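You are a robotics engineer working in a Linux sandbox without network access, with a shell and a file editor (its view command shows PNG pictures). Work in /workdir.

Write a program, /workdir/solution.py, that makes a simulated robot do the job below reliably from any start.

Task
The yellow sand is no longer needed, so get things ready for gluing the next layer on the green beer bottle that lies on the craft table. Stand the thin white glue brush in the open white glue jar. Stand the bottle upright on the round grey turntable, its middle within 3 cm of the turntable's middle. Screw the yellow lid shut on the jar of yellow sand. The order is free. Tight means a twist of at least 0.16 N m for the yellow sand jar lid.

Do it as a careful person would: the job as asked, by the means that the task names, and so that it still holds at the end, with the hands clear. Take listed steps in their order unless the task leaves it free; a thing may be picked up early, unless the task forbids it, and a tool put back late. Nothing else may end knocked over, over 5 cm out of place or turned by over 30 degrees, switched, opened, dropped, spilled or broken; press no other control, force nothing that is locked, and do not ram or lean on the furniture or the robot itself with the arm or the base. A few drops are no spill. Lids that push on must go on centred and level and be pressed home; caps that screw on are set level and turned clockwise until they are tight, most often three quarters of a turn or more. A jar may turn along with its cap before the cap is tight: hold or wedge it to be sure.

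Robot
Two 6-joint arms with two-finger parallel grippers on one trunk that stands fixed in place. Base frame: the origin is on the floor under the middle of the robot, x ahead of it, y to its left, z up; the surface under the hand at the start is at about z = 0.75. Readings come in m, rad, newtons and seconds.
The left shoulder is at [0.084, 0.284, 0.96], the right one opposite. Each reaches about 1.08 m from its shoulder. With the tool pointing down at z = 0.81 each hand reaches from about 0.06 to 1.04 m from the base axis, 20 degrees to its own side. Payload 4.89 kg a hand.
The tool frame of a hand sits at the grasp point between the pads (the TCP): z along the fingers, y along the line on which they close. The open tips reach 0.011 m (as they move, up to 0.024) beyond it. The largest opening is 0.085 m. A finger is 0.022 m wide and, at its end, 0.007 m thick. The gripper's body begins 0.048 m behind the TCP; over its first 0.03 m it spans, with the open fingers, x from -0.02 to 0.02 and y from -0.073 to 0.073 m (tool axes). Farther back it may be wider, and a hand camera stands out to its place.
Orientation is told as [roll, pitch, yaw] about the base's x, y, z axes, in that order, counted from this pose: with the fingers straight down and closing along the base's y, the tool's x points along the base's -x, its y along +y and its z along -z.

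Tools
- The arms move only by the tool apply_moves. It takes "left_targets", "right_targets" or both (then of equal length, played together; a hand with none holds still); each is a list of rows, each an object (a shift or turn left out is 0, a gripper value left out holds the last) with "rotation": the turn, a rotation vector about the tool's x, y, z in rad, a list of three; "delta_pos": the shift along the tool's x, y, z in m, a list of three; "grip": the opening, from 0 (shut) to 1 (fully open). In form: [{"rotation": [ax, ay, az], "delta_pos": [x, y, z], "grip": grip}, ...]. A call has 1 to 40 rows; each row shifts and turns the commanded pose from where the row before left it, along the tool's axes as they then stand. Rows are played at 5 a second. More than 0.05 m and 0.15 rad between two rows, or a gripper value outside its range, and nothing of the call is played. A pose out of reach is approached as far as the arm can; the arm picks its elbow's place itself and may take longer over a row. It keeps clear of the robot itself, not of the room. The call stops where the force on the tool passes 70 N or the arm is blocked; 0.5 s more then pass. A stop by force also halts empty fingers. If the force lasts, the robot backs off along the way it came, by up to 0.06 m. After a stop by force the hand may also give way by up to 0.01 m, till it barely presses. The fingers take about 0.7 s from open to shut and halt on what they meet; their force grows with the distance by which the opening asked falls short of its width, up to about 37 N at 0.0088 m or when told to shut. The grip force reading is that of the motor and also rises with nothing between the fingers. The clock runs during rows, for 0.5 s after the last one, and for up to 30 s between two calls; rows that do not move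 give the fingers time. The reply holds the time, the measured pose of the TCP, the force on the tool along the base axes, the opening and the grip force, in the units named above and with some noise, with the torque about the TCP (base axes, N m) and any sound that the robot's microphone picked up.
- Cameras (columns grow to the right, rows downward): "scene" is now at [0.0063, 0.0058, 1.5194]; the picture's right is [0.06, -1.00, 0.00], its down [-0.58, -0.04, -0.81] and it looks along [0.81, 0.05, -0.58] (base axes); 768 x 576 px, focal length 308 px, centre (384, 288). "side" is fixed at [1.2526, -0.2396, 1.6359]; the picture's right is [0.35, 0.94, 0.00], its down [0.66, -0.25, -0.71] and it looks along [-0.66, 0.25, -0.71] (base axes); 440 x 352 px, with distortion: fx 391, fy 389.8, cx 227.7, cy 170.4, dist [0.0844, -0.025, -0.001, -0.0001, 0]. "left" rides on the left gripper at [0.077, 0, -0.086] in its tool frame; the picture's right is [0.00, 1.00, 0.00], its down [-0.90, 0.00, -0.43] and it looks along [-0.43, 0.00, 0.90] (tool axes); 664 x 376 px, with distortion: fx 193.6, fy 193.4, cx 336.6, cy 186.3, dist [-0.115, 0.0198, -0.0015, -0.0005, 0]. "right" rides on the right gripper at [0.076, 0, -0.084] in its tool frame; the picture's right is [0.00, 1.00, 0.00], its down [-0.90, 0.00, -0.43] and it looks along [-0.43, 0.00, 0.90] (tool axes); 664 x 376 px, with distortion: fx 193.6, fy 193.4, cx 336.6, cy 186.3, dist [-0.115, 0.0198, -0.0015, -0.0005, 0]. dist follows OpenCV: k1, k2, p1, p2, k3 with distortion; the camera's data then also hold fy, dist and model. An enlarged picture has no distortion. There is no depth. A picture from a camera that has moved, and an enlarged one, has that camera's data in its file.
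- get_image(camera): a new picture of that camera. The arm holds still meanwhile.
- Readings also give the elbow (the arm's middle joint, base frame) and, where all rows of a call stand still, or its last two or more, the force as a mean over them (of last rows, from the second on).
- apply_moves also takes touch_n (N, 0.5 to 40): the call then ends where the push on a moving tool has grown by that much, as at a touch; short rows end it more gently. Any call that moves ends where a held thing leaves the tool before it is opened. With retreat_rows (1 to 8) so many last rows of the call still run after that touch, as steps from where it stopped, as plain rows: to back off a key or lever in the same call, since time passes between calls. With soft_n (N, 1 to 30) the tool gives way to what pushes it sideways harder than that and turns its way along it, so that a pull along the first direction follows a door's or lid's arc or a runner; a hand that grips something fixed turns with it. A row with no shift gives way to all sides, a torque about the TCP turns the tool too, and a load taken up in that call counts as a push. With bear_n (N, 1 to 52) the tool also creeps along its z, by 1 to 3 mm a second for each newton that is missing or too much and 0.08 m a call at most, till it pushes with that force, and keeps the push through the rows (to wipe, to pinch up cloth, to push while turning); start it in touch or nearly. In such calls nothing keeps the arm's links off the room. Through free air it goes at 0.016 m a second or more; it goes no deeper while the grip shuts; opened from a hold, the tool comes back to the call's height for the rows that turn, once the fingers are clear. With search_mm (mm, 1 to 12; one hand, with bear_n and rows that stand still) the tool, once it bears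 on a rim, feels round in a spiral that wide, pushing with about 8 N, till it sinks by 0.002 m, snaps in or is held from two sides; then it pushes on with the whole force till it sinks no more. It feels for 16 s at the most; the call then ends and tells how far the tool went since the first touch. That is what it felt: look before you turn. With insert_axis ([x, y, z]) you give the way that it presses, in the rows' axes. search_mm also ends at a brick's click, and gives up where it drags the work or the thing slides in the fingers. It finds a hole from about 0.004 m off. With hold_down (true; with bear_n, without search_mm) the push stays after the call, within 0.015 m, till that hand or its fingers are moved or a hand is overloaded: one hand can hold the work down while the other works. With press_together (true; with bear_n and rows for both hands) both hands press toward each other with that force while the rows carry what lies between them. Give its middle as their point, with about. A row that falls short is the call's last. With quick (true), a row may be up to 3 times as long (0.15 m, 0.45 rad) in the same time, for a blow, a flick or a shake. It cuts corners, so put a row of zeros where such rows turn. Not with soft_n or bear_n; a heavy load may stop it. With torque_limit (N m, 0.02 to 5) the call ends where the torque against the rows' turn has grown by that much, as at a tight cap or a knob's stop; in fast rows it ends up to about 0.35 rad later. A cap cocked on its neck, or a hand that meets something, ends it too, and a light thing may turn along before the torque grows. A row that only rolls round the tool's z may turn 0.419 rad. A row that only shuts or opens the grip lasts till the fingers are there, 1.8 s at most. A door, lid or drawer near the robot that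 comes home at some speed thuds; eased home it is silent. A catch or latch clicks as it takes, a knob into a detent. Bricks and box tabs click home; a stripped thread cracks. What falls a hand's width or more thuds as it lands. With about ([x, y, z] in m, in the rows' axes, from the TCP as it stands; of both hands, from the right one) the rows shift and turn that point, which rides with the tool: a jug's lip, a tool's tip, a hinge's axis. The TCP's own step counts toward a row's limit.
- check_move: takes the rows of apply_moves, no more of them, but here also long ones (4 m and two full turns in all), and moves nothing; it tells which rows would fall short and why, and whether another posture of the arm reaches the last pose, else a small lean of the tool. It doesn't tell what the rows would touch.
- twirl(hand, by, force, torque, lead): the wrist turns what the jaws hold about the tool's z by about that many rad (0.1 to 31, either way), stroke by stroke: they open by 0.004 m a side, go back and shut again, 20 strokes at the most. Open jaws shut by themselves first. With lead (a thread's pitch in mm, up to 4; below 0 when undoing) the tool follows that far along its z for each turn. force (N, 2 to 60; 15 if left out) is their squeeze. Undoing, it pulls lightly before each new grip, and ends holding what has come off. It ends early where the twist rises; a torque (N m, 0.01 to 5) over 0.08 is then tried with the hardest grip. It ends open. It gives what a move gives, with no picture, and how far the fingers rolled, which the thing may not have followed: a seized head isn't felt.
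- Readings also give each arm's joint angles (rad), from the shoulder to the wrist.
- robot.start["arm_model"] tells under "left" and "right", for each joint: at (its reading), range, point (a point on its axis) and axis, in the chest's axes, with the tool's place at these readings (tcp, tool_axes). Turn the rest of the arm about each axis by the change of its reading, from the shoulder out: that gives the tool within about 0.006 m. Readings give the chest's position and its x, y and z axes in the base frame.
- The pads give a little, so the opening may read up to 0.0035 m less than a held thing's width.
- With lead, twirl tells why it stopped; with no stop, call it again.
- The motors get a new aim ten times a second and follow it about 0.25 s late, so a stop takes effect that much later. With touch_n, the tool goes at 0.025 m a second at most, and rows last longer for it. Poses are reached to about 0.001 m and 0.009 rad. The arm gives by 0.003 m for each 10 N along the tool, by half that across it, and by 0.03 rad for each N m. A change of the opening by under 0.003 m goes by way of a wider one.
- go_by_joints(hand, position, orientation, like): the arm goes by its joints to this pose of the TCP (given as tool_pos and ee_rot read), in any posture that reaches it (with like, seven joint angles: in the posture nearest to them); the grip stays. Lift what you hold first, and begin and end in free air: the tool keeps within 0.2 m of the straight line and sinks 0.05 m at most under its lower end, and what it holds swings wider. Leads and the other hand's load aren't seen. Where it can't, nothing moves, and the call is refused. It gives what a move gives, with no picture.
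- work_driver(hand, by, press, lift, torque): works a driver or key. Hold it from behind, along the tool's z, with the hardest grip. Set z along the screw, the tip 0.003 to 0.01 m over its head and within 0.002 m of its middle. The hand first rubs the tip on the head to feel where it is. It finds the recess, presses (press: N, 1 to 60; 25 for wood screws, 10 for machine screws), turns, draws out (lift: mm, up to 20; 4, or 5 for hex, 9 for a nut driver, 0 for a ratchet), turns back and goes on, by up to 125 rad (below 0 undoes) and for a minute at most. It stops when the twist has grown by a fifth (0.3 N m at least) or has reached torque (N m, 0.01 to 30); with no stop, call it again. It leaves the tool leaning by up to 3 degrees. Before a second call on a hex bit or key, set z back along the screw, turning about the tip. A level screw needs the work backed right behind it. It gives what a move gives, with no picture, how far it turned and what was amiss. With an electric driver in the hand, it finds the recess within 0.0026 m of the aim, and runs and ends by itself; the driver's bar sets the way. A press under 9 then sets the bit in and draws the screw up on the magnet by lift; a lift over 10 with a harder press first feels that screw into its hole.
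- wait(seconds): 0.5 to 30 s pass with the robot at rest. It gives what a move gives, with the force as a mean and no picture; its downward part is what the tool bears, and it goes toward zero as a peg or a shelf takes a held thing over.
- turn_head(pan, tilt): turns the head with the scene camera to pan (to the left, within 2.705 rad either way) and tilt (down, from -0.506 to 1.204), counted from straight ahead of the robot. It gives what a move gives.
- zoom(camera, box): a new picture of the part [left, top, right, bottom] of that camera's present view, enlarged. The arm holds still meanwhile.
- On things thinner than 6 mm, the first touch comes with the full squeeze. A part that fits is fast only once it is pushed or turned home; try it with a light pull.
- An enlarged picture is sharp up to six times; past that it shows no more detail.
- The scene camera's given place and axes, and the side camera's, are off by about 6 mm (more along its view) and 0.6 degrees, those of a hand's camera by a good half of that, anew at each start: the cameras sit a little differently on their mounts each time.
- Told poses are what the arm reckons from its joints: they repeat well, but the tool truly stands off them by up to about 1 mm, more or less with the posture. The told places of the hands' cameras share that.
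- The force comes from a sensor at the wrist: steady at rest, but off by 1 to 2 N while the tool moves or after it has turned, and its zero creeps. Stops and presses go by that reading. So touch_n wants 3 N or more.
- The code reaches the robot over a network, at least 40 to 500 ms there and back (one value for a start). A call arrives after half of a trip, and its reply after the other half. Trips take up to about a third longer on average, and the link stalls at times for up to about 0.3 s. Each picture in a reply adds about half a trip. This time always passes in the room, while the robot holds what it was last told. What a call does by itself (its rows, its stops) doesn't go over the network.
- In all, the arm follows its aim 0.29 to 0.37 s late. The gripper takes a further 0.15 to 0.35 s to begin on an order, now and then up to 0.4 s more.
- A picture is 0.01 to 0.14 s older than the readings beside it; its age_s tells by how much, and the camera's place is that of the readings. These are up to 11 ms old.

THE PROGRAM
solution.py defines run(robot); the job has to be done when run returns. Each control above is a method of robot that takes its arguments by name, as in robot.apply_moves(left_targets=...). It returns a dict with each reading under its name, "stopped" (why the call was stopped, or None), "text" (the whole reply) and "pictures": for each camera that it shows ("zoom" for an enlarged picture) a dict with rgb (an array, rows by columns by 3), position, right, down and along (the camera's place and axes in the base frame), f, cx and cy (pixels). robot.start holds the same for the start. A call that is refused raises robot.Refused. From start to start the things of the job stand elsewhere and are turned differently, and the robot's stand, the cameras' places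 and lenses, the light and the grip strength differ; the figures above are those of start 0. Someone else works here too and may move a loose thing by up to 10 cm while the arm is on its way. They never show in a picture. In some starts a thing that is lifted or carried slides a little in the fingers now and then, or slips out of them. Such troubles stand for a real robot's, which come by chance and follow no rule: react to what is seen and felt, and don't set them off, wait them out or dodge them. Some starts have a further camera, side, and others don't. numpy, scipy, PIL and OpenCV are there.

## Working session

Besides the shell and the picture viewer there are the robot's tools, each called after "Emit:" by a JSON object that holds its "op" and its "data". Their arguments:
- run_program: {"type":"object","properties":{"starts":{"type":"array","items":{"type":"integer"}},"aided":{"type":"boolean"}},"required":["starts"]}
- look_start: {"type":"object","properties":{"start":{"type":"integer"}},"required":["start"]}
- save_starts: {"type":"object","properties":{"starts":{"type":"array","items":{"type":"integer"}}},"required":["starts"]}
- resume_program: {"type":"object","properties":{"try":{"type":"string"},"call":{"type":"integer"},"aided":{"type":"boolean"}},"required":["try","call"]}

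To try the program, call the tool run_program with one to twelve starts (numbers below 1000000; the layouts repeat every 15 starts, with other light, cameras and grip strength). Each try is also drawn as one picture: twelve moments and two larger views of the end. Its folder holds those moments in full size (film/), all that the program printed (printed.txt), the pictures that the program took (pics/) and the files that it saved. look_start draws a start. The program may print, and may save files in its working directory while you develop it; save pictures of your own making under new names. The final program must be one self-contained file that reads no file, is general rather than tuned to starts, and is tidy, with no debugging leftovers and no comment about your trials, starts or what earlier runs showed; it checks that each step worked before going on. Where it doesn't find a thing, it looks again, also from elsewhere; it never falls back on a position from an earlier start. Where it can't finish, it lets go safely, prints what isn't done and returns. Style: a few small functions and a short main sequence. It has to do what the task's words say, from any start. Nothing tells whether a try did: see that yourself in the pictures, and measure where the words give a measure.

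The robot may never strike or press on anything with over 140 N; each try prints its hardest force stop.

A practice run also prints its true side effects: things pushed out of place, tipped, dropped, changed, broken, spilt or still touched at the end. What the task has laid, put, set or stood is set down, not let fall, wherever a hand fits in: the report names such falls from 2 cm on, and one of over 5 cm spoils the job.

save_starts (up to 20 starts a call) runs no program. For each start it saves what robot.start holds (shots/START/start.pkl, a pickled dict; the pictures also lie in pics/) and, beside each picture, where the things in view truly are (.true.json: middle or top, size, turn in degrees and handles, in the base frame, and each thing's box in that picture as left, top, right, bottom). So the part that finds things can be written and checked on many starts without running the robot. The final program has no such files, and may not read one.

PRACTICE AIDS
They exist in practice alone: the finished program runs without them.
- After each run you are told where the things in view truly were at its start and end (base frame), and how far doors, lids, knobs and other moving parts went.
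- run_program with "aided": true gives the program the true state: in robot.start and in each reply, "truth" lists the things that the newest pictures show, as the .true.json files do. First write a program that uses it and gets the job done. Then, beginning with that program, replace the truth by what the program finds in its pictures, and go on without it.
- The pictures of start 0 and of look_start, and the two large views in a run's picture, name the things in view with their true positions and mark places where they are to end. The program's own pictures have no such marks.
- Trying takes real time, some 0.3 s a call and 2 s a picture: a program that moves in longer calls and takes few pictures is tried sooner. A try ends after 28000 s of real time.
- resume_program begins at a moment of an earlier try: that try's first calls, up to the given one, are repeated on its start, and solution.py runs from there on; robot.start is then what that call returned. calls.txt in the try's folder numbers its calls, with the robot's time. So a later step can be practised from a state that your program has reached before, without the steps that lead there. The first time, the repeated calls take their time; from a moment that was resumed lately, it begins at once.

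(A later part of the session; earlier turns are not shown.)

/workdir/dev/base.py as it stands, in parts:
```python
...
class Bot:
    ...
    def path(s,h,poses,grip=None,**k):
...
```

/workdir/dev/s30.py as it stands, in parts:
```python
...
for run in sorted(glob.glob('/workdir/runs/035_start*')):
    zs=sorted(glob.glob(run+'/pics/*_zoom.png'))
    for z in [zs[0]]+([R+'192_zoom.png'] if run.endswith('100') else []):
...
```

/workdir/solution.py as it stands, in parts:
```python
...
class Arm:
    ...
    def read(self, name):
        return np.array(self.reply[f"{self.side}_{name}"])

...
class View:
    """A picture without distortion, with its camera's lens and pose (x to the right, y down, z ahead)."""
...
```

Emit:
{"op": "run_program", "data": {"starts": [120,121,122,123,124,125]}}

```text
start 120: the program ran to its end; ended at 656 s after 308 calls; force stops 0; side effects: none; picture: runs/047_start120/film.png
truly, at the start (base frame, m): glue brush middle [0.693, 0.431, 0.754], turned -110.0 degrees; glue jar middle [0.578, 0.403, 0.797], turned 90.0 degrees; beer bottle middle [0.614, 0.24, 0.787], turned -148.0 degrees; banding wheel top [0.635, -0.305, 0.812], turned 90.0 degrees; yellow sand jar middle [0.873, 0.105, 0.789], turned -78.0 degrees; small spray bottle trigger middle [0.59, -0.18, 0.93], turned to -0.0 degrees (shut 0.0, open 20.0); pink paint tube cap middle [0.565, 0.472, 0.845], turned 37.0 degrees; paint bottle cap middle [0.55, 0.487, 0.85], turned 60.0 degrees; paint bottle cap middle [0.539, 0.506, 0.862], turned 110.0 degrees; white paint tube cap middle [0.575, 0.508, 0.846], turned 108.0 degrees; red sand jar lid middle [0.558, -0.09, 0.826], turned 87.0 degrees; purple paint tube cap middle [0.515, 0.486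, 0.845], turned -67.0 degrees; blue sand jar lid middle [0.55, 0.005, 0.826], turned 78.0 degrees; small spray bottle middle [0.56, -0.185, 0.862], turned -170.0 degrees; pink paint tube middle [0.562, 0.476, 0.8], turned 37.0 degrees; white paint tube middle [0.57, 0.507, 0.801], turned 108.0 degrees
truly, at the end (base frame, m): glue brush middle [0.562, 0.411, 0.844], turned -42.0 degrees; glue jar middle [0.578, 0.403, 0.797], turned 90.0 degrees; beer bottle middle [0.639, -0.308, 0.951], turned 142.0 degrees; banding wheel top [0.635, -0.305, 0.812], turned 90.0 degrees; yellow sand jar middle [0.876, 0.103, 0.789], turned -72.0 degrees; tubes drawer middle [0.591, -0.631, 0.867], slid to 0.0 (shut 0.0, open 0.095); spares drawer middle [0.591, -0.529, 0.867], slid to 0.0 (shut 0.0, open 0.095); paint bottle cap middle [0.539, 0.506, 0.862], turned 110.0 degrees; mini drawer chest middle [0.585, -0.58, 0.835], turned 90.0 degrees; white paint tube cap middle [0.575, 0.508, 0.846], turned 108.0 degrees; paint bottle cap middle [0.55, 0.487, 0.85], turned 60.0 degrees; purple paint tube cap middle [0.515, 0.486, 0.845], turned -67.0 degrees; pink paint tube cap middle [0.565, 0.472, 0.845], turned 37.0 degrees; corks drawer middle [0.591, -0.631, 0.785], slid to 0.0 (shut 0.0, open 0.095); paint bottle middle [0.539, 0.506, 0.81], turned 110.0 degrees; white paint tube middle [0.57, 0.507, 0.801], turned 108.0 degrees
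truly, parts that move: small spray bottle trigger turns from 0 (shut) to 20 (open) degrees: -0 at the start, -0 to -0 on the way, -0 at the end; tubes drawer slides from 0 (shut) to 95 (open) mm: 0 at the start, 0 to 0 on the way, 0 at the end; spares drawer slides from 0 (shut) to 95 (open) mm: 0 at the start, 0 to 0 on the way, 0 at the end; corks drawer slides from 0 (shut) to 95 (open) mm: 0 at the start, 0 to 0 on the way, 0 at the end; sticks drawer slides from 0 (shut) to 95 (open) mm: 0 at the start, 0 to 0 on the way, 0 at the end; dial turns from 0 (shut) to 355 (open) degrees: 0 at the start, 0 to 0 on the way, 0 at the end; banding wheel plate turns from 0 (shut) to 360 (open) degrees: -0 at the start, -0 to -0 on the way, -0 at the end
The job is done.

start 121: the program ran to its end; ended at 814 s after 460 calls; force stops 0; side effects: none; picture: runs/047_start121/film.png
truly, at the start (base frame, m): glue brush middle [0.643, 0.381, 0.754], turned -110.0 degrees; glue jar middle [0.528, 0.353, 0.797], turned 90.0 degrees; beer bottle middle [0.564, 0.19, 0.787], turned -148.0 degrees; banding wheel top [0.585, -0.355, 0.812], turned 90.0 degrees; yellow sand jar middle [0.913, -0.067, 0.789], turned 44.0 degrees; small spray bottle trigger middle [0.54, -0.23, 0.93], turned to -0.0 degrees (shut 0.0, open 20.0); small spray bottle middle [0.51, -0.235, 0.862], turned -170.0 degrees; red sand jar lid middle [0.508, -0.14, 0.826], turned 87.0 degrees; pink paint tube cap middle [0.515, 0.422, 0.845], turned 37.0 degrees; paint bottle cap middle [0.5, 0.437, 0.85], turned 60.0 degrees; paint bottle cap middle [0.489, 0.456, 0.862], turned 110.0 degrees; purple paint tube cap middle [0.465, 0.436, 0.845], turned -67.0 degrees; white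 paint tube cap middle [0.525, 0.458, 0.846], turned 108.0 degrees; banding wheel plate middle [0.585, -0.355, 0.805], turned to -0.0 degrees (shut 0.0, open 360.0); funnel middle [0.627, -0.126, 0.791], turned -70.0 degrees; blue sand jar lid middle [0.5, -0.045, 0.826], turned 78.0 degrees
truly, at the end (base frame, m): glue brush middle [0.524, 0.352, 0.846], turned -60.0 degrees; glue jar middle [0.528, 0.353, 0.797], turned 90.0 degrees; beer bottle middle [0.581, -0.355, 0.951], turned 148.0 degrees; banding wheel top [0.585, -0.355, 0.812], turned 90.0 degrees; yellow sand jar middle [0.913, -0.067, 0.789], turned 43.0 degrees; tubes drawer middle [0.541, -0.681, 0.867], slid to 0.0 (shut 0.0, open 0.095); spares drawer middle [0.541, -0.579, 0.867], slid to 0.0 (shut 0.0, open 0.095); mini drawer chest middle [0.535, -0.63, 0.835], turned 90.0 degrees; paint bottle cap middle [0.489, 0.456, 0.862], turned 110.0 degrees; white paint tube cap middle [0.525, 0.458, 0.846], turned 108.0 degrees; paint bottle cap middle [0.5, 0.437, 0.85], turned 60.0 degrees; corks drawer middle [0.541, -0.681, 0.785], slid to 0.0 (shut 0.0, open 0.095); purple paint tube cap middle [0.465, 0.436, 0.845], turned -67.0 degrees; sticks drawer middle [0.541, -0.579, 0.785], slid to 0.0 (shut 0.0, open 0.095); pink paint tube cap middle [0.515, 0.422, 0.845], turned 37.0 degrees; glue stick middle [0.495, -0.485, 0.798], turned 90.0 degrees
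truly, parts that move: small spray bottle trigger turns from 0 (shut) to 20 (open) degrees: -0 at the start, -0 to -0 on the way, -0 at the end; banding wheel plate turns from 0 (shut) to 360 (open) degrees: -0 at the start, -0.3 to -0 on the way, -0.3 at the end; tubes drawer slides from 0 (shut) to 95 (open) mm: 0 at the start, 0 to 0 on the way, 0 at the end; spares drawer slides from 0 (shut) to 95 (open) mm: 0 at the start, 0 to 0 on the way, 0 at the end; corks drawer slides from 0 (shut) to 95 (open) mm: 0 at the start, 0 to 0 on the way, 0 at the end; sticks drawer slides from 0 (shut) to 95 (open) mm: 0 at the start, 0 to 0 on the way, 0 at the end; dial turns from 0 (shut) to 355 (open) degrees: 0 at the start, 0 to 0 on the way, 0 at the end
Trouble: the lid is not in the left hand
The job is done.

start 122: the program ran to its end; ended at 536 s after 307 calls; force stops 0; side effects: none; picture: runs/047_start122/film.png
truly, at the start (base frame, m): glue brush middle [0.693, 0.381, 0.754], turned -110.0 degrees; glue jar middle [0.578, 0.353, 0.797], turned 90.0 degrees; beer bottle middle [0.614, 0.19, 0.787], turned -148.0 degrees; banding wheel top [0.635, -0.355, 0.812], turned 90.0 degrees; yellow sand jar middle [0.823, 0.068, 0.789], turned 111.0 degrees; small spray bottle trigger middle [0.59, -0.23, 0.93], turned to -0.0 degrees (shut 0.0, open 20.0); small spray bottle middle [0.56, -0.235, 0.862], turned -170.0 degrees; red sand jar lid middle [0.558, -0.14, 0.826], turned 87.0 degrees; blue sand jar lid middle [0.55, -0.045, 0.826], turned 78.0 degrees; pink paint tube cap middle [0.565, 0.422, 0.845], turned 37.0 degrees; paint bottle cap middle [0.55, 0.437, 0.85], turned 60.0 degrees; paint bottle cap middle [0.539, 0.456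, 0.862], turned 110.0 degrees; red sand jar middle [0.558, -0.14, 0.789], turned 87.0 degrees; purple paint tube cap middle [0.515, 0.436, 0.845], turned -67.0 degrees; white paint tube cap middle [0.575, 0.458, 0.846], turned 108.0 degrees; blue sand jar middle [0.55, -0.045, 0.789], turned 78.0 degrees
truly, at the end (base frame, m): glue brush middle [0.588, 0.364, 0.837], turned -124.0 degrees; glue jar middle [0.578, 0.353, 0.797], turned 90.0 degrees; beer bottle middle [0.641, -0.35, 0.951], turned 148.0 degrees; banding wheel top [0.635, -0.355, 0.812], turned 90.0 degrees; yellow sand jar middle [0.825, 0.067, 0.789], turned 110.0 degrees; spares drawer middle [0.591, -0.579, 0.867], slid to 0.0 (shut 0.0, open 0.095); mini drawer chest middle [0.585, -0.63, 0.835], turned 90.0 degrees; paint bottle cap middle [0.539, 0.456, 0.862], turned 110.0 degrees; white paint tube cap middle [0.575, 0.458, 0.846], turned 108.0 degrees; paint bottle cap middle [0.55, 0.437, 0.85], turned 60.0 degrees; purple paint tube cap middle [0.515, 0.436, 0.845], turned -67.0 degrees; sticks drawer middle [0.591, -0.579, 0.785], slid to 0.0 (shut 0.0, open 0.095); pink paint tube cap middle [0.565, 0.422, 0.845], turned 37.0 degrees; glue stick middle [0.545, -0.485, 0.798], turned 90.0 degrees; paint bottle middle [0.539, 0.456, 0.81], turned 110.0 degrees; white paint tube middle [0.57, 0.457, 0.801], turned 108.0 degrees
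truly, parts that move: small spray bottle trigger turns from 0 (shut) to 20 (open) degrees: -0 at the start, -0 to -0 on the way, -0 at the end; banding wheel plate turns from 0 (shut) to 360 (open) degrees: -0 at the start, -0 to 0.2 on the way, 0.2 at the end; spares drawer slides from 0 (shut) to 95 (open) mm: 0 at the start, 0 to 0 on the way, 0 at the end; sticks drawer slides from 0 (shut) to 95 (open) mm: 0 at the start, 0 to 0 on the way, 0 at the end; tubes drawer slides from 0 (shut) to 95 (open) mm: 0 at the start, 0 to 0 on the way, 0 at the end; corks drawer slides from 0 (shut) to 95 (open) mm: 0 at the start, 0 to 0 on the way, 0 at the end; dial turns from 0 (shut) to 355 (open) degrees: 0 at the start, 0 to 0 on the way, 0 at the end
The job is done.

start 123: the program ran to its end; ended at 505 s after 302 calls; force stops 0; side effects: none; picture: runs/047_start123/film.png
truly, at the start (base frame, m): glue brush middle [0.693, 0.431, 0.754], turned -110.0 degrees; glue jar middle [0.578, 0.403, 0.797], turned 90.0 degrees; beer bottle middle [0.614, 0.24, 0.787], turned -148.0 degrees; banding wheel top [0.635, -0.305, 0.812], turned 90.0 degrees; yellow sand jar middle [0.652, 0.041, 0.789], turned -127.0 degrees; small spray bottle trigger middle [0.59, -0.18, 0.93], turned to -0.0 degrees (shut 0.0, open 20.0); red sand jar lid middle [0.558, -0.09, 0.826], turned 87.0 degrees; blue sand jar lid middle [0.55, 0.005, 0.826], turned 78.0 degrees; small spray bottle middle [0.56, -0.185, 0.862], turned -170.0 degrees; paint bottle cap middle [0.539, 0.506, 0.862], turned 110.0 degrees; paint bottle cap middle [0.55, 0.487, 0.85], turned 60.0 degrees; pink paint tube cap middle [0.565, 0.472, 0.845], turned 37.0 degrees; red sand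 jar middle [0.558, -0.09, 0.789], turned 87.0 degrees; white paint tube cap middle [0.575, 0.508, 0.846], turned 108.0 degrees; blue sand jar middle [0.55, 0.005, 0.789], turned 78.0 degrees; purple paint tube cap middle [0.515, 0.486, 0.845], turned -67.0 degrees
truly, at the end (base frame, m): glue brush middle [0.577, 0.403, 0.846], turned -83.0 degrees; glue jar middle [0.578, 0.403, 0.797], turned 90.0 degrees; beer bottle middle [0.636, -0.306, 0.951], turned 142.0 degrees; banding wheel top [0.635, -0.305, 0.812], turned 90.0 degrees; yellow sand jar middle [0.652, 0.039, 0.789], turned -127.0 degrees; tubes drawer middle [0.591, -0.631, 0.867], slid to 0.0 (shut 0.0, open 0.095); spares drawer middle [0.591, -0.529, 0.867], slid to 0.0 (shut 0.0, open 0.095); paint bottle cap middle [0.539, 0.506, 0.862], turned 110.0 degrees; mini drawer chest middle [0.585, -0.58, 0.835], turned 90.0 degrees; white paint tube cap middle [0.575, 0.508, 0.846], turned 108.0 degrees; paint bottle cap middle [0.55, 0.487, 0.85], turned 60.0 degrees; purple paint tube cap middle [0.515, 0.486, 0.845], turned -67.0 degrees; pink paint tube cap middle [0.565, 0.472, 0.845], turned 37.0 degrees; paint bottle middle [0.539, 0.506, 0.81], turned 110.0 degrees; purple paint tube middle [0.521, 0.489, 0.801], turned -67.0 degrees; pink paint tube middle [0.562, 0.476, 0.8], turned 37.0 degrees
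truly, parts that move: small spray bottle trigger turns from 0 (shut) to 20 (open) degrees: -0 at the start, -0 to -0 on the way, -0 at the end; banding wheel plate turns from 0 (shut) to 360 (open) degrees: -0 at the start, -0.3 to -0 on the way, -0.3 at the end; tubes drawer slides from 0 (shut) to 95 (open) mm: 0 at the start, 0 to 0 on the way, 0 at the end; spares drawer slides from 0 (shut) to 95 (open) mm: 0 at the start, 0 to 0 on the way, 0 at the end; sticks drawer slides from 0 (shut) to 95 (open) mm: 0 at the start, 0 to 0 on the way, 0 at the end; corks drawer slides from 0 (shut) to 95 (open) mm: 0 at the start, 0 to 0 on the way, 0 at the end; dial turns from 0 (shut) to 355 (open) degrees: 0 at the start, 0 to 0 on the way, 0 at the end
The job is done.

start 124: the program ran to its end; ended at 523 s after 302 calls; force stops 0; side effects: none; picture: runs/047_start124/film.png
truly, at the start (base frame, m): glue brush middle [0.643, 0.381, 0.754], turned -110.0 degrees; glue jar middle [0.528, 0.353, 0.797], turned 90.0 degrees; beer bottle middle [0.564, 0.19, 0.787], turned -148.0 degrees; banding wheel top [0.585, -0.355, 0.812], turned 90.0 degrees; yellow sand jar middle [0.774, 0.086, 0.789], turned 179.0 degrees; small spray bottle trigger middle [0.54, -0.23, 0.93], turned to -0.0 degrees (shut 0.0, open 20.0); pink paint tube cap middle [0.515, 0.422, 0.845], turned 37.0 degrees; paint bottle cap middle [0.5, 0.437, 0.85], turned 60.0 degrees; paint bottle cap middle [0.489, 0.456, 0.862], turned 110.0 degrees; red sand jar lid middle [0.508, -0.14, 0.826], turned 87.0 degrees; blue sand jar lid middle [0.5, -0.045, 0.826], turned 78.0 degrees; white paint tube cap middle [0.525, 0.458, 0.846], turned 108.0 degrees; purple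 paint tube cap middle [0.465, 0.436, 0.845], turned -67.0 degrees; small spray bottle middle [0.51, -0.235, 0.862], turned -170.0 degrees; pink paint tube middle [0.512, 0.426, 0.8], turned 37.0 degrees; white paint tube middle [0.52, 0.457, 0.801], turned 108.0 degrees
truly, at the end (base frame, m): glue brush middle [0.528, 0.353, 0.845], turned 109.0 degrees; glue jar middle [0.528, 0.353, 0.797], turned 90.0 degrees; beer bottle middle [0.595, -0.352, 0.951], turned 130.0 degrees; banding wheel top [0.585, -0.355, 0.812], turned 90.0 degrees; yellow sand jar middle [0.774, 0.085, 0.789], turned 176.0 degrees; spares drawer middle [0.541, -0.579, 0.867], slid to 0.0 (shut 0.0, open 0.095); mini drawer chest middle [0.535, -0.63, 0.835], turned 90.0 degrees; paint bottle cap middle [0.489, 0.456, 0.862], turned 110.0 degrees; white paint tube cap middle [0.525, 0.458, 0.846], turned 108.0 degrees; paint bottle cap middle [0.5, 0.437, 0.85], turned 60.0 degrees; purple paint tube cap middle [0.465, 0.436, 0.845], turned -67.0 degrees; sticks drawer middle [0.541, -0.579, 0.785], slid to 0.0 (shut 0.0, open 0.095); pink paint tube cap middle [0.515, 0.422, 0.845], turned 37.0 degrees; glue stick middle [0.495, -0.485, 0.798], turned 90.0 degrees; white paint tube middle [0.52, 0.457, 0.801], turned 108.0 degrees; paint bottle middle [0.489, 0.456, 0.81], turned 110.0 degrees
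truly, parts that move: small spray bottle trigger turns from 0 (shut) to 20 (open) degrees: -0 at the start, -0 to -0 on the way, -0 at the end; spares drawer slides from 0 (shut) to 95 (open) mm: 0 at the start, 0 to 0 on the way, 0 at the end; sticks drawer slides from 0 (shut) to 95 (open) mm: 0 at the start, 0 to 0 on the way, 0 at the end; tubes drawer slides from 0 (shut) to 95 (open) mm: 0 at the start, 0 to 0 on the way, 0 at the end; corks drawer slides from 0 (shut) to 95 (open) mm: 0 at the start, 0 to 0 on the way, 0 at the end; dial turns from 0 (shut) to 355 (open) degrees: 0 at the start, 0 to 0 on the way, 0 at the end; banding wheel plate turns from 0 (shut) to 360 (open) degrees: -0 at the start, -0 to 0.1 on the way, 0.1 at the end
The job is done.

start 125: the program ran to its end; ended at 509 s after 304 calls; force stops 0; side effects: none; picture: runs/047_start125/film.png
truly, at the start (base frame, m): glue brush middle [0.693, 0.432, 0.754], turned -110.0 degrees; glue jar middle [0.578, 0.404, 0.797], turned 90.0 degrees; beer bottle middle [0.614, 0.24, 0.787], turned -148.0 degrees; banding wheel top [0.635, -0.305, 0.812], turned 90.0 degrees; yellow sand jar middle [0.809, 0.132, 0.789], turned -162.0 degrees; small spray bottle trigger middle [0.59, -0.179, 0.93], turned to -0.0 degrees (shut 0.0, open 20.0); purple paint tube cap middle [0.515, 0.486, 0.845], turned -67.0 degrees; paint bottle cap middle [0.539, 0.507, 0.862], turned 110.0 degrees; paint bottle cap middle [0.55, 0.487, 0.85], turned 60.0 degrees; small spray bottle middle [0.56, -0.185, 0.862], turned -170.0 degrees; red sand jar lid middle [0.558, -0.09, 0.826], turned 87.0 degrees; pink paint tube cap middle [0.565, 0.473, 0.845], turned 37.0 degrees;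 white paint tube cap middle [0.575, 0.509, 0.846], turned 108.0 degrees; blue sand jar lid middle [0.55, 0.005, 0.826], turned 78.0 degrees; purple paint tube middle [0.521, 0.489, 0.801], turned -67.0 degrees; pink paint tube middle [0.562, 0.476, 0.8], turned 37.0 degrees
truly, at the end (base frame, m): glue brush middle [0.577, 0.402, 0.846], turned -103.0 degrees; glue jar middle [0.578, 0.404, 0.797], turned 90.0 degrees; beer bottle middle [0.631, -0.305, 0.951], turned 142.0 degrees; banding wheel top [0.635, -0.305, 0.812], turned 90.0 degrees; yellow sand jar middle [0.808, 0.134, 0.789], turned -162.0 degrees; tubes drawer middle [0.591, -0.631, 0.867], slid to 0.0 (shut 0.0, open 0.095); spares drawer middle [0.591, -0.529, 0.867], slid to 0.0 (shut 0.0, open 0.095); paint bottle cap middle [0.539, 0.507, 0.862], turned 110.0 degrees; mini drawer chest middle [0.585, -0.58, 0.835], turned 90.0 degrees; white paint tube cap middle [0.575, 0.509, 0.846], turned 108.0 degrees; paint bottle cap middle [0.55, 0.487, 0.85], turned 60.0 degrees; purple paint tube cap middle [0.515, 0.486, 0.845], turned -67.0 degrees; pink paint tube cap middle [0.565, 0.473, 0.845], turned 37.0 degrees; paint bottle middle [0.539, 0.507, 0.81], turned 110.0 degrees; white paint tube middle [0.57, 0.507, 0.801], turned 108.0 degrees; purple paint tube middle [0.521, 0.489, 0.801], turned -67.0 degrees
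truly, parts that move: small spray bottle trigger turns from 0 (shut) to 20 (open) degrees: -0 at the start, -0 to -0 on the way, -0 at the end; banding wheel plate turns from 0 (shut) to 360 (open) degrees: -0 at the start, -0.1 to -0 on the way, -0.1 at the end; tubes drawer slides from 0 (shut) to 95 (open) mm: 0 at the start, 0 to 0 on the way, 0 at the end; spares drawer slides from 0 (shut) to 95 (open) mm: 0 at the start, 0 to 0 on the way, 0 at the end; sticks drawer slides from 0 (shut) to 95 (open) mm: 0 at the start, 0 to 0 on the way, 0 at the end; corks drawer slides from 0 (shut) to 95 (open) mm: 0 at the start, 0 to 0 on the way, 0 at the end; dial turns from 0 (shut) to 355 (open) degrees: 0 at the start, 0 to 0 on the way, 0 at the end
The job is done.
```

```bash
cd /workdir && cmp solution.py out/final_v3.py && echo same && for s in 120 121 122 123 124 125; do echo "== $s"; grep -c twirl runs/047_start$s/calls.txt; cat runs/047_start$s/printed.txt; done; grep -v -e get_image -e apply_moves runs/047_start121/calls.txt | tr '\n' ';'; ls runs/047_start121/film; ls runs/047_start121/pics | grep -e zoom -e scene | grep png | tr '\n' ' '
```

```text
same
== 120
4
The job is done.
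== 121
4
Trouble: the lid is not in the left hand
The job is done.
== 122
4
The job is done.
== 123
4
The job is done.
== 124
4
The job is done.
== 125
4
The job is done.
55 58.8 s turn_head;59 79.3 s zoom;65 92.2 s zoom;69 102.1 s zoom;72 107.3 s zoom;76 117.2 s zoom;79 122.2 s zoom;83 132.3 s zoom;86 137.5 s zoom;94 152.5 s zoom;100 165.5 s zoom;104 173.5 s zoom;107 178.6 s zoom;111 186.8 s zoom;114 191.9 s zoom;118 199.4 s zoom;121 204.6 s zoom;125 211.7 s zoom;128 216.6 s zoom;132 224.2 s zoom;135 229.3 s zoom;143 243.4 s zoom;202 310.2 s turn_head;206 330.0 s zoom;212 342.6 s zoom;216 354.6 s zoom;222 373.5 s zoom;237 420.0 s zoom;239 429.8 s twirl;240 437.7 s twirl;241 445.9 s twirl;242 461.1 s twirl;312 570.6 s turn_head;323 618.1 s turn_head;326 624.9 s turn_head;329 631.5 s turn_head;389 701.1 s turn_head;459 814.2 s turn_head;00_0s.png
01_39s.png
02_79s.png
03_117s.png
04_169s.png
05_237s.png
06_348s.png
07_487s.png
08_601s.png
09_632s.png
10_742s.png
11_814s.png
000_scene.png 065_scene.png 070_zoom.png 078_zoom.png 083_zoom.png 087_zoom.png 092_zoom.png 096_zoom.png 101_zoom.png 105_zoom.png 115_zoom.png 122_zoom.png 127_zoom.png 131_zoom.png 135_zoom.png 139_zoom.png 144_zoom.png 147_zoom.png 152_zoom.png 155_zoom.png 160_zoom.png 163_zoom.png 172_zoom.png 237_scene.png 241_zoom.png 247_zoom.png 252_zoom.png 259_zoom.png 276_zoom.png 358_scene.png 370_scene.png 373_scene.png 376_scene.png 437_scene.png 509_scene.png 
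```

View /workdir/runs/047_start121/film.png

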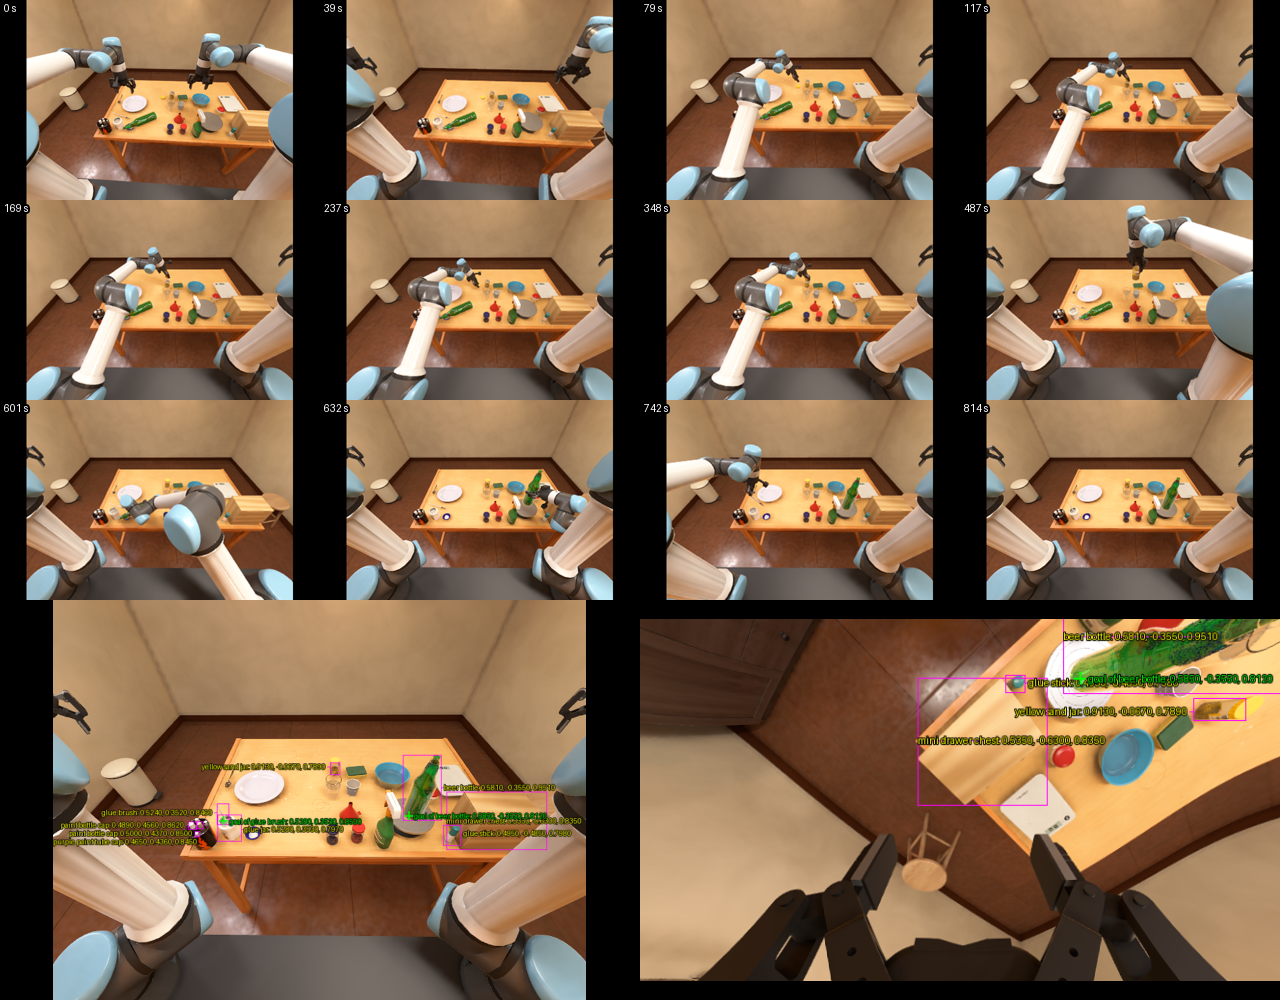

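```bash
cd /workdir && python - <<'EOF'
import cv2,numpy as np,glob
R='runs/047_start121/pics/'
F=sorted(glob.glob(R+'*_zoom.png'))
ims=[]
for f in F:
    im=cv2.imread(f); im=cv2.resize(im,(480,int(480*im.shape[0]/im.shape[1])),interpolation=cv2.INTER_AREA)
    cv2.putText(im,f.split('/')[-1][:3],(5,20),0,0.7,(255,255,255),2); ims.append(im)
print(len(ims),ims[0].shape, cv2.imread(F[0]).shape)
def sheet(ims,n,name):
    ims=ims+[0*ims[0]]*(-len(ims)%n)
    cv2.imwrite(name,np.vstack([np.hstack(ims[i:i+n]) for i in range(0,len(ims),n)]))
sheet(ims[:12],3,'out/z121a.png'); sheet(ims[12:],4,'out/z121b.png')
EOF
```

```text
26 (272, 480, 3) (377, 664, 3)
```

View /workdir/out/z121a.png

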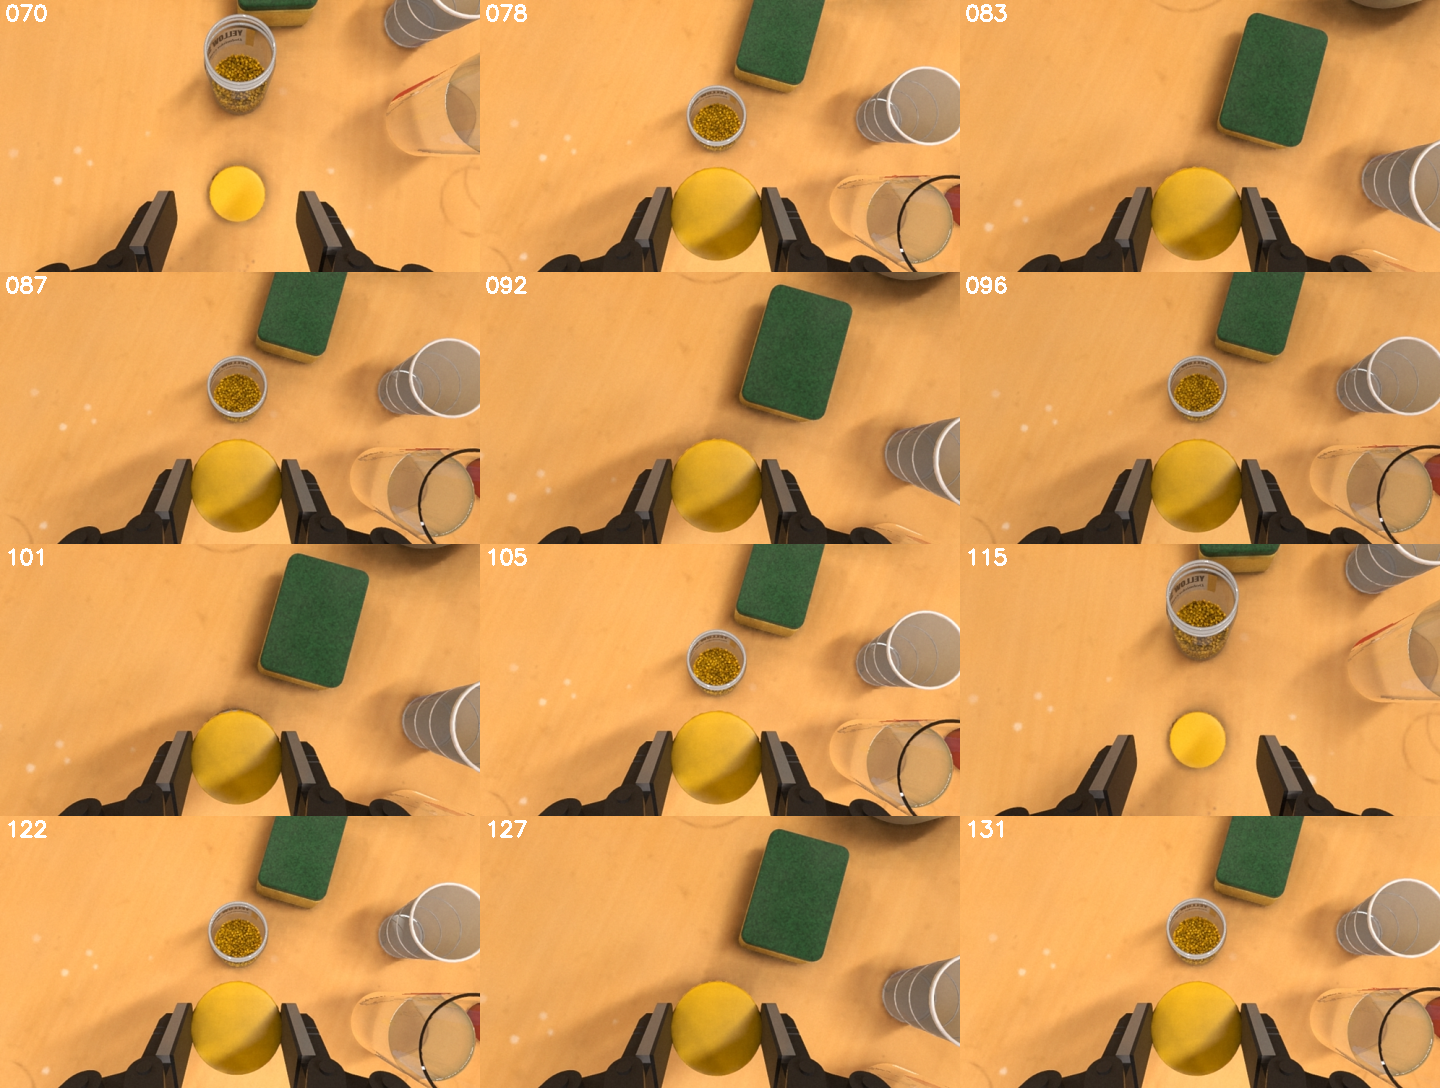

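View /workdir/out/z121b.png

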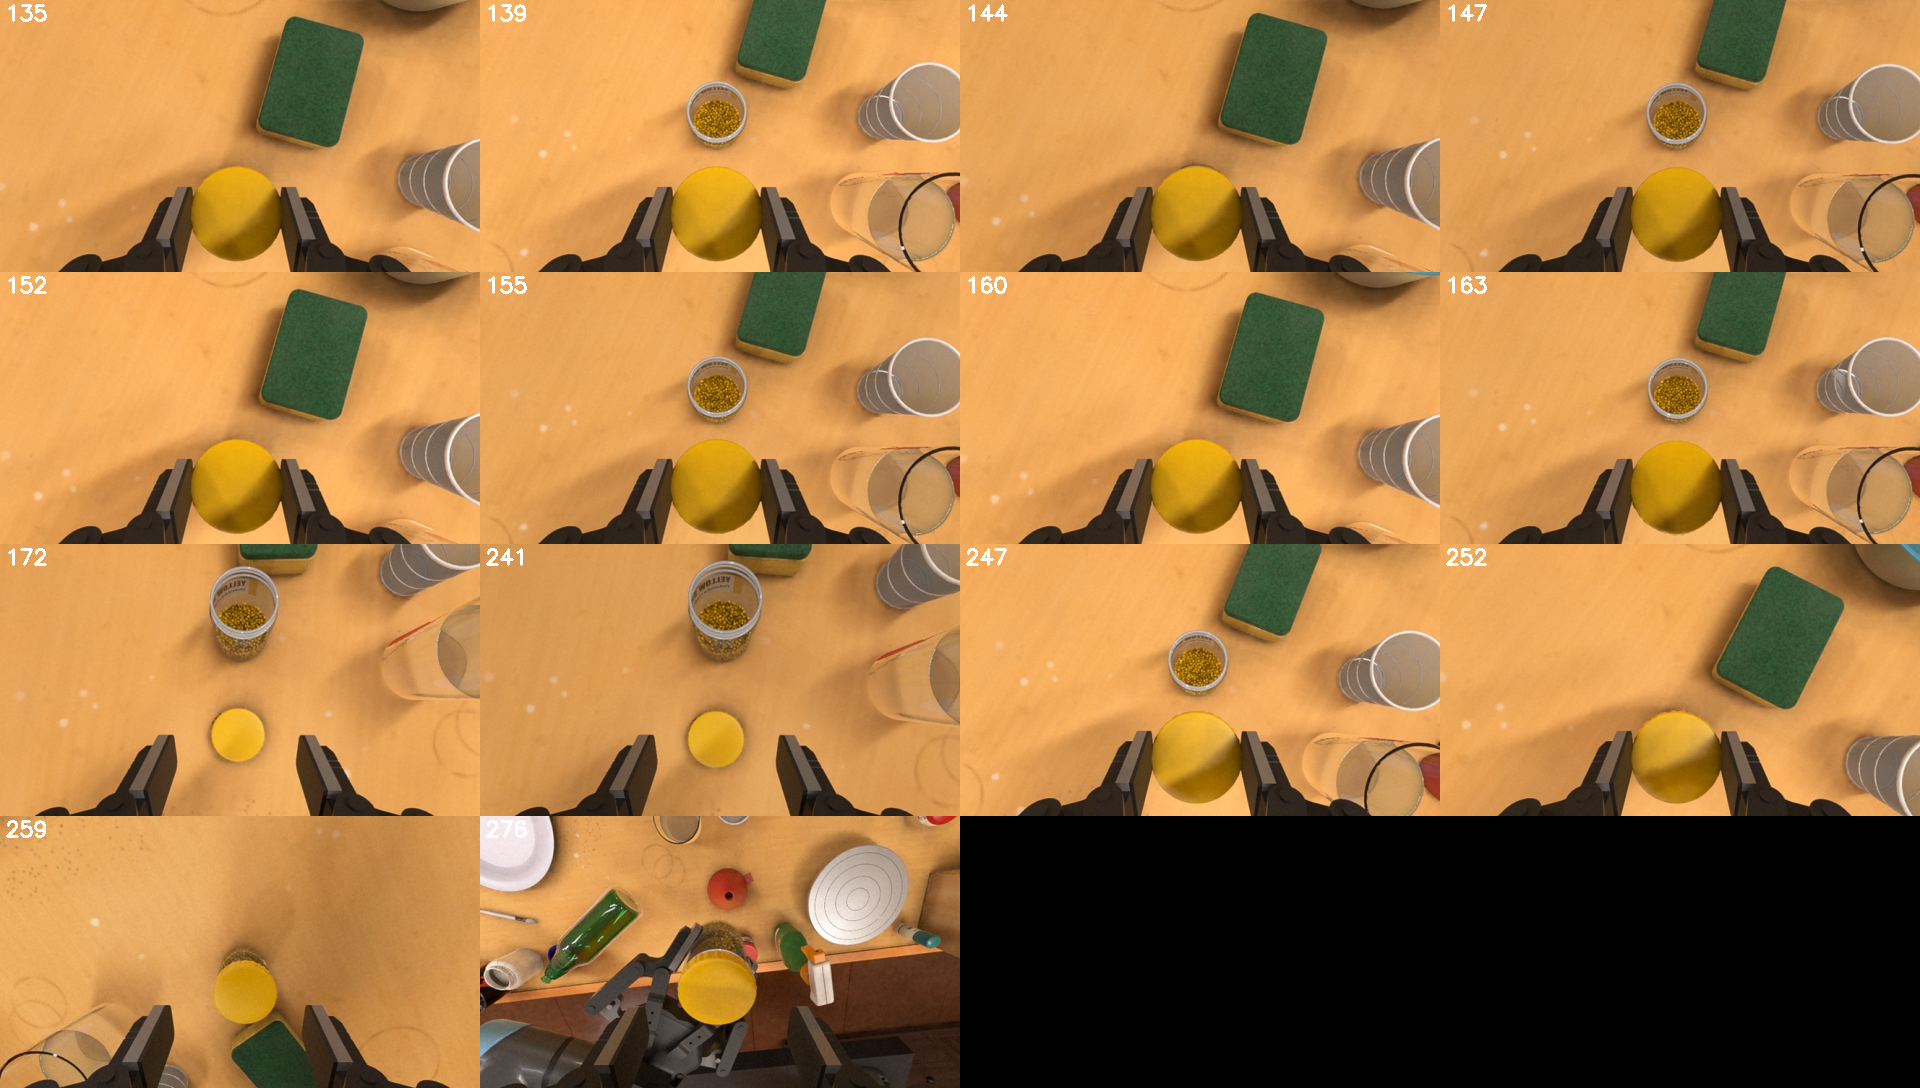

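```bash
cd /workdir && cat > dev/s49.py <<'EOF'
import sys,json,glob
exec(open('/workdir/solution.py').read())
def pic(path):
    p=json.load(open(path[:-4]+'.json')); p['rgb']=cv2.imread(path)[...,::-1].copy()
    for k in ('position','right','down','along'): p[k]=np.array(p[k])
    return p
R=sys.argv[1]+'/pics/'
def rng(a,b,s='*'): return [f for f in sorted(glob.glob(R+s+'.png')) if a<=int(f.split('/')[-1][:3])<=b]
side=sys.argv[2]
P=[pic(f) for f in rng(1,64,'*_'+side)]
V=[View(p) for p in P]
# tool pose in the survey is straight down; camera offset from the told mount
import pickle
print(json.load(open(rng(1,64,'*_'+side)[0][:-4]+'.json')))
EOF
python dev/s49.py runs/047_start121 left; cat dev/build.sh; grep -n "LOG(" dev/p_steps.py dev/p_world.py | cut -c1-220; sed -n 56,146p runs/047_start121/calls.txt | tr '\n' ';'
```

```text
{'position': [0.5765, 0.5129, 1.2458], 'right': [0.0033, 1.0, -0.001], 'down': [0.9015, -0.0025, 0.433], 'along': [0.433, -0.0023, -0.9015], 'f': 193.6, 'cx': 336.6, 'cy': 186.3, 'fy': 193.4, 'dist': [-0.115, 0.0198, -0.0015, -0.0005, 0], 'model': 'radial', 'age_s': 0.103}
#!/bin/bash
cd /workdir/dev
P="p_motion.py p_view.py p_find.py p_plan.py p_world.py p_steps.py"
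if [ "$1" = final ]; then cat $P | grep -v '^ *LOG(' > ../solution.py; else cat $P t_known.py t_spy.py t_dev.py ${2:-} > ../solution.py; fi
python -c "import ast;ast.parse(open('/workdir/solution.py').read())"; wc -l ../solution.py
dev/p_steps.py:153:    LOG("press", touched, heights * 1000)
56 59.0 s get_image;57 72.7 s apply_moves;58 79.2 s apply_moves;59 79.3 s zoom;60 81.0 s apply_moves;61 84.4 s apply_moves;62 85.7 s apply_moves;63 87.4 s apply_moves;64 92.1 s apply_moves;65 92.2 s zoom;66 96.0 s apply_moves;67 97.3 s apply_moves;68 101.9 s apply_moves;69 102.1 s zoom;70 103.7 s apply_moves;71 107.1 s apply_moves;72 107.3 s zoom;73 111.2 s apply_moves;74 112.5 s apply_moves;75 117.0 s apply_moves;76 117.2 s zoom;77 118.6 s apply_moves;78 122.1 s apply_moves;79 122.2 s zoom;80 126.0 s apply_moves;81 127.5 s apply_moves;82 132.2 s apply_moves;83 132.3 s zoom;84 133.9 s apply_moves;85 137.4 s apply_moves;86 137.5 s zoom;87 141.9 s apply_moves;88 143.9 s apply_moves;89 146.4 s apply_moves;90 147.7 s apply_moves;91 149.6 s apply_moves;92 151.2 s apply_moves;93 152.4 s apply_moves;94 152.5 s zoom;95 154.2 s apply_moves;96 157.5 s apply_moves;97 158.8 s apply_moves;98 160.6 s apply_moves;99 165.4 s apply_moves;100 165.5 s zoom;101 169.0 s apply_moves;102 170.3 s apply_moves;103 173.4 s apply_moves;104 173.5 s zoom;105 175.0 s apply_moves;106 178.4 s apply_moves;107 178.6 s zoom;108 182.6 s apply_moves;109 184.8 s apply_moves;110 186.7 s apply_moves;111 186.8 s zoom;112 188.3 s apply_moves;113 191.8 s apply_moves;114 191.9 s zoom;115 195.5 s apply_moves;116 196.9 s apply_moves;117 199.3 s apply_moves;118 199.4 s zoom;119 201.0 s apply_moves;120 204.4 s apply_moves;121 204.6 s zoom;122 208.4 s apply_moves;123 209.7 s apply_moves;124 211.5 s apply_moves;125 211.7 s zoom;126 212.9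 s apply_moves;127 216.4 s apply_moves;128 216.6 s zoom;129 220.2 s apply_moves;130 221.6 s apply_moves;131 224.1 s apply_moves;132 224.2 s zoom;133 225.7 s apply_moves;134 229.1 s apply_moves;135 229.3 s zoom;136 233.9 s apply_moves;137 235.8 s apply_moves;138 237.3 s apply_moves;139 238.4 s apply_moves;140 240.3 s apply_moves;141 242.0 s apply_moves;142 243.3 s apply_moves;143 243.4 s zoom;144 245.1 s apply_moves;145 248.4 s apply_moves;146 249.9 s apply_moves;
```

```bash
cd /workdir && ls dev | tr '\n' ' '; echo; cat dev/t_spy.py 2>/dev/null | head -80; cat dev/lg.sh
```

```text
base.py both.sh build.sh bx.sh c1.py c2.py c3.py f_mc.py f_mc2.py fake.py grid.py kin_check.py l1.py l2.py l3.py l4.py l5.py l6.py l7.py l8.py l9.py lg.sh m1.py m10.py m11.py m12.py m2.py m3.py m4.py m5.py m6.py m7.py m8.py m9.py maps mk_pert.py mkmaps.py mont.py old_p_find.py old_p_motion.py old_p_plan.py old_p_steps.py p_find.py p_motion.py p_plan.py p_steps.py p_view.py p_world.py s1.py s10.py s11.py s12.py s13.py s14.py s15.py s16.py s17.py s18.py s19.py s2.py s20.py s21.py s22.py s23.py s24.py s25.py s26.py s27.py s28.py s29.py s3.py s30.py s31.py s32.py s33.py s34.py s35.py s36.py s37.py s38.py s39.py s4.py s40.py s41.py s42.py s43.py s44.py s45.py s46.py s47.py s48.py s49.py s5.py s6.py s7.py s8.py s9.py s_common.py show.py t1.py t2.py t_common.py t_dev.py t_known.py t_lid.py t_lid2.py t_lid3.py t_lid4.py t_pert.py t_pert2.py t_pert2g.py t_phys.py t_reach.py t_spy.py t_survey.py t_world.py t_x1.py t_x2.py t_x3.py t_x4.py t_x5.py t_x6.py truth.py v1.py v2.py v3.py world.py 

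class Spy:
    """dev only: logs changes of the true state"""
    def __init__(s,robot):
        s.r=robot; s.start=robot.start; s.Refused=robot.Refused; s.T={}; s.last={}; s.tool={}; s.rel={}; s.t=0; s.pics=[]; s.tag=''; s.note(robot.start,'start')
    def note(s,r,call):
        s.t=r.get('t',s.t)
        for side in SIDES:
            if side+'_tool_pos' in r:
                m=Rotation.from_euler('xyz',r[side+'_ee_rot']).as_matrix(); s.tool[side]=(frame(np.array(r[side+'_tool_pos']),-m[:,0],-m[:,2]),r[side+'_grasp_force'],r[side+'_width'])
        for k in r:
            if not k.startswith(('left','right','chest','head','stopped','text','truth','pictures')) and k not in('t','taken') and 'times;' not in k and 'so far' not in k and call not in('twirl','start'): LOG(f'  [{s.t:.0f}] {k}: {str(r[k])[:120]}')
        for t in r.get('truth',[]):
            n=t['name']
            if n=='banding wheel' and 'top' not in t: continue
            s.T[n]=t
            if n not in NAMES.values() and n not in ('rinsing glass','small spray bottle'): continue
            c=np.array(t.get('centre',t.get('top'))); holder=[k for k,(P,f,w) in s.tool.items() if f>8 and w>0.003 and np.linalg.norm(P[:3,3]-c)<0.08 and (n!='yellow sand jar' or P[2,3]-c[2]<0.045)]
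            if holder:
                P=s.tool[holder[0]][0]; rel=(c-P[:3,3])@P[:3,:3]; old=s.rel.get(n)
                if old is None or old[0]!=holder[0]: s.rel[n]=(holder[0],rel)
                elif np.linalg.norm(rel-old[1])>0.0022: LOG(f'  [{s.t:.0f}] SLIDE {n} by {((rel-old[1])*1000).round(1)} at {c} tilt {t.get("tilt")}'); s.rel[n]=(holder[0],rel)
                s.last[n]=c
            else:
                was=s.rel.pop(n,None)
                if n in s.last and np.linalg.norm(c-s.last[n])>0.005: LOG(f'  [{s.t:.0f}] {"LEFT HAND" if was else "MOVED"} {n} {s.last[n]} -> {c} yaw {t.get("yaw")} tilt {t.get("tilt")} tools {[P[:3,3].round(2).tolist() for P,_,_ in s.tool.values()]}')
                s.last[n]=c
    def __getattr__(s,name):
        def call(**k):
            r=getattr(s.r,name)(**k); s.note(r,name)
            for cam,p in r.get('pictures',{}).items():
                s.pics.append(dict(p,cam=k.get('camera',cam),tag=s.tag,t=s.t,tools={a:b[0] for a,b in s.tool.items()},widths={a:b[2] for a,b in s.tool.items()},truth={n:t for n,t in s.T.items() if n in NAMES.values()}))
            return r
        return call
#!/bin/bash
for r in "$@"; do echo == $r; grep -e PERT -e MOVED -e SLIDE -e LEFT -e RECOVER -e press -e twirl -e lean -e 'let go' -e sound -e handle -e 'moved 0.0[1-9]' -e 'moved 0.1' $r/log.txt | sed -e 's/^\[[0-9]*\]   //' -e "s/{'stopped': 'the twist at the wrist//" -e 's/  */ /g' | cut -c1-170; done
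```

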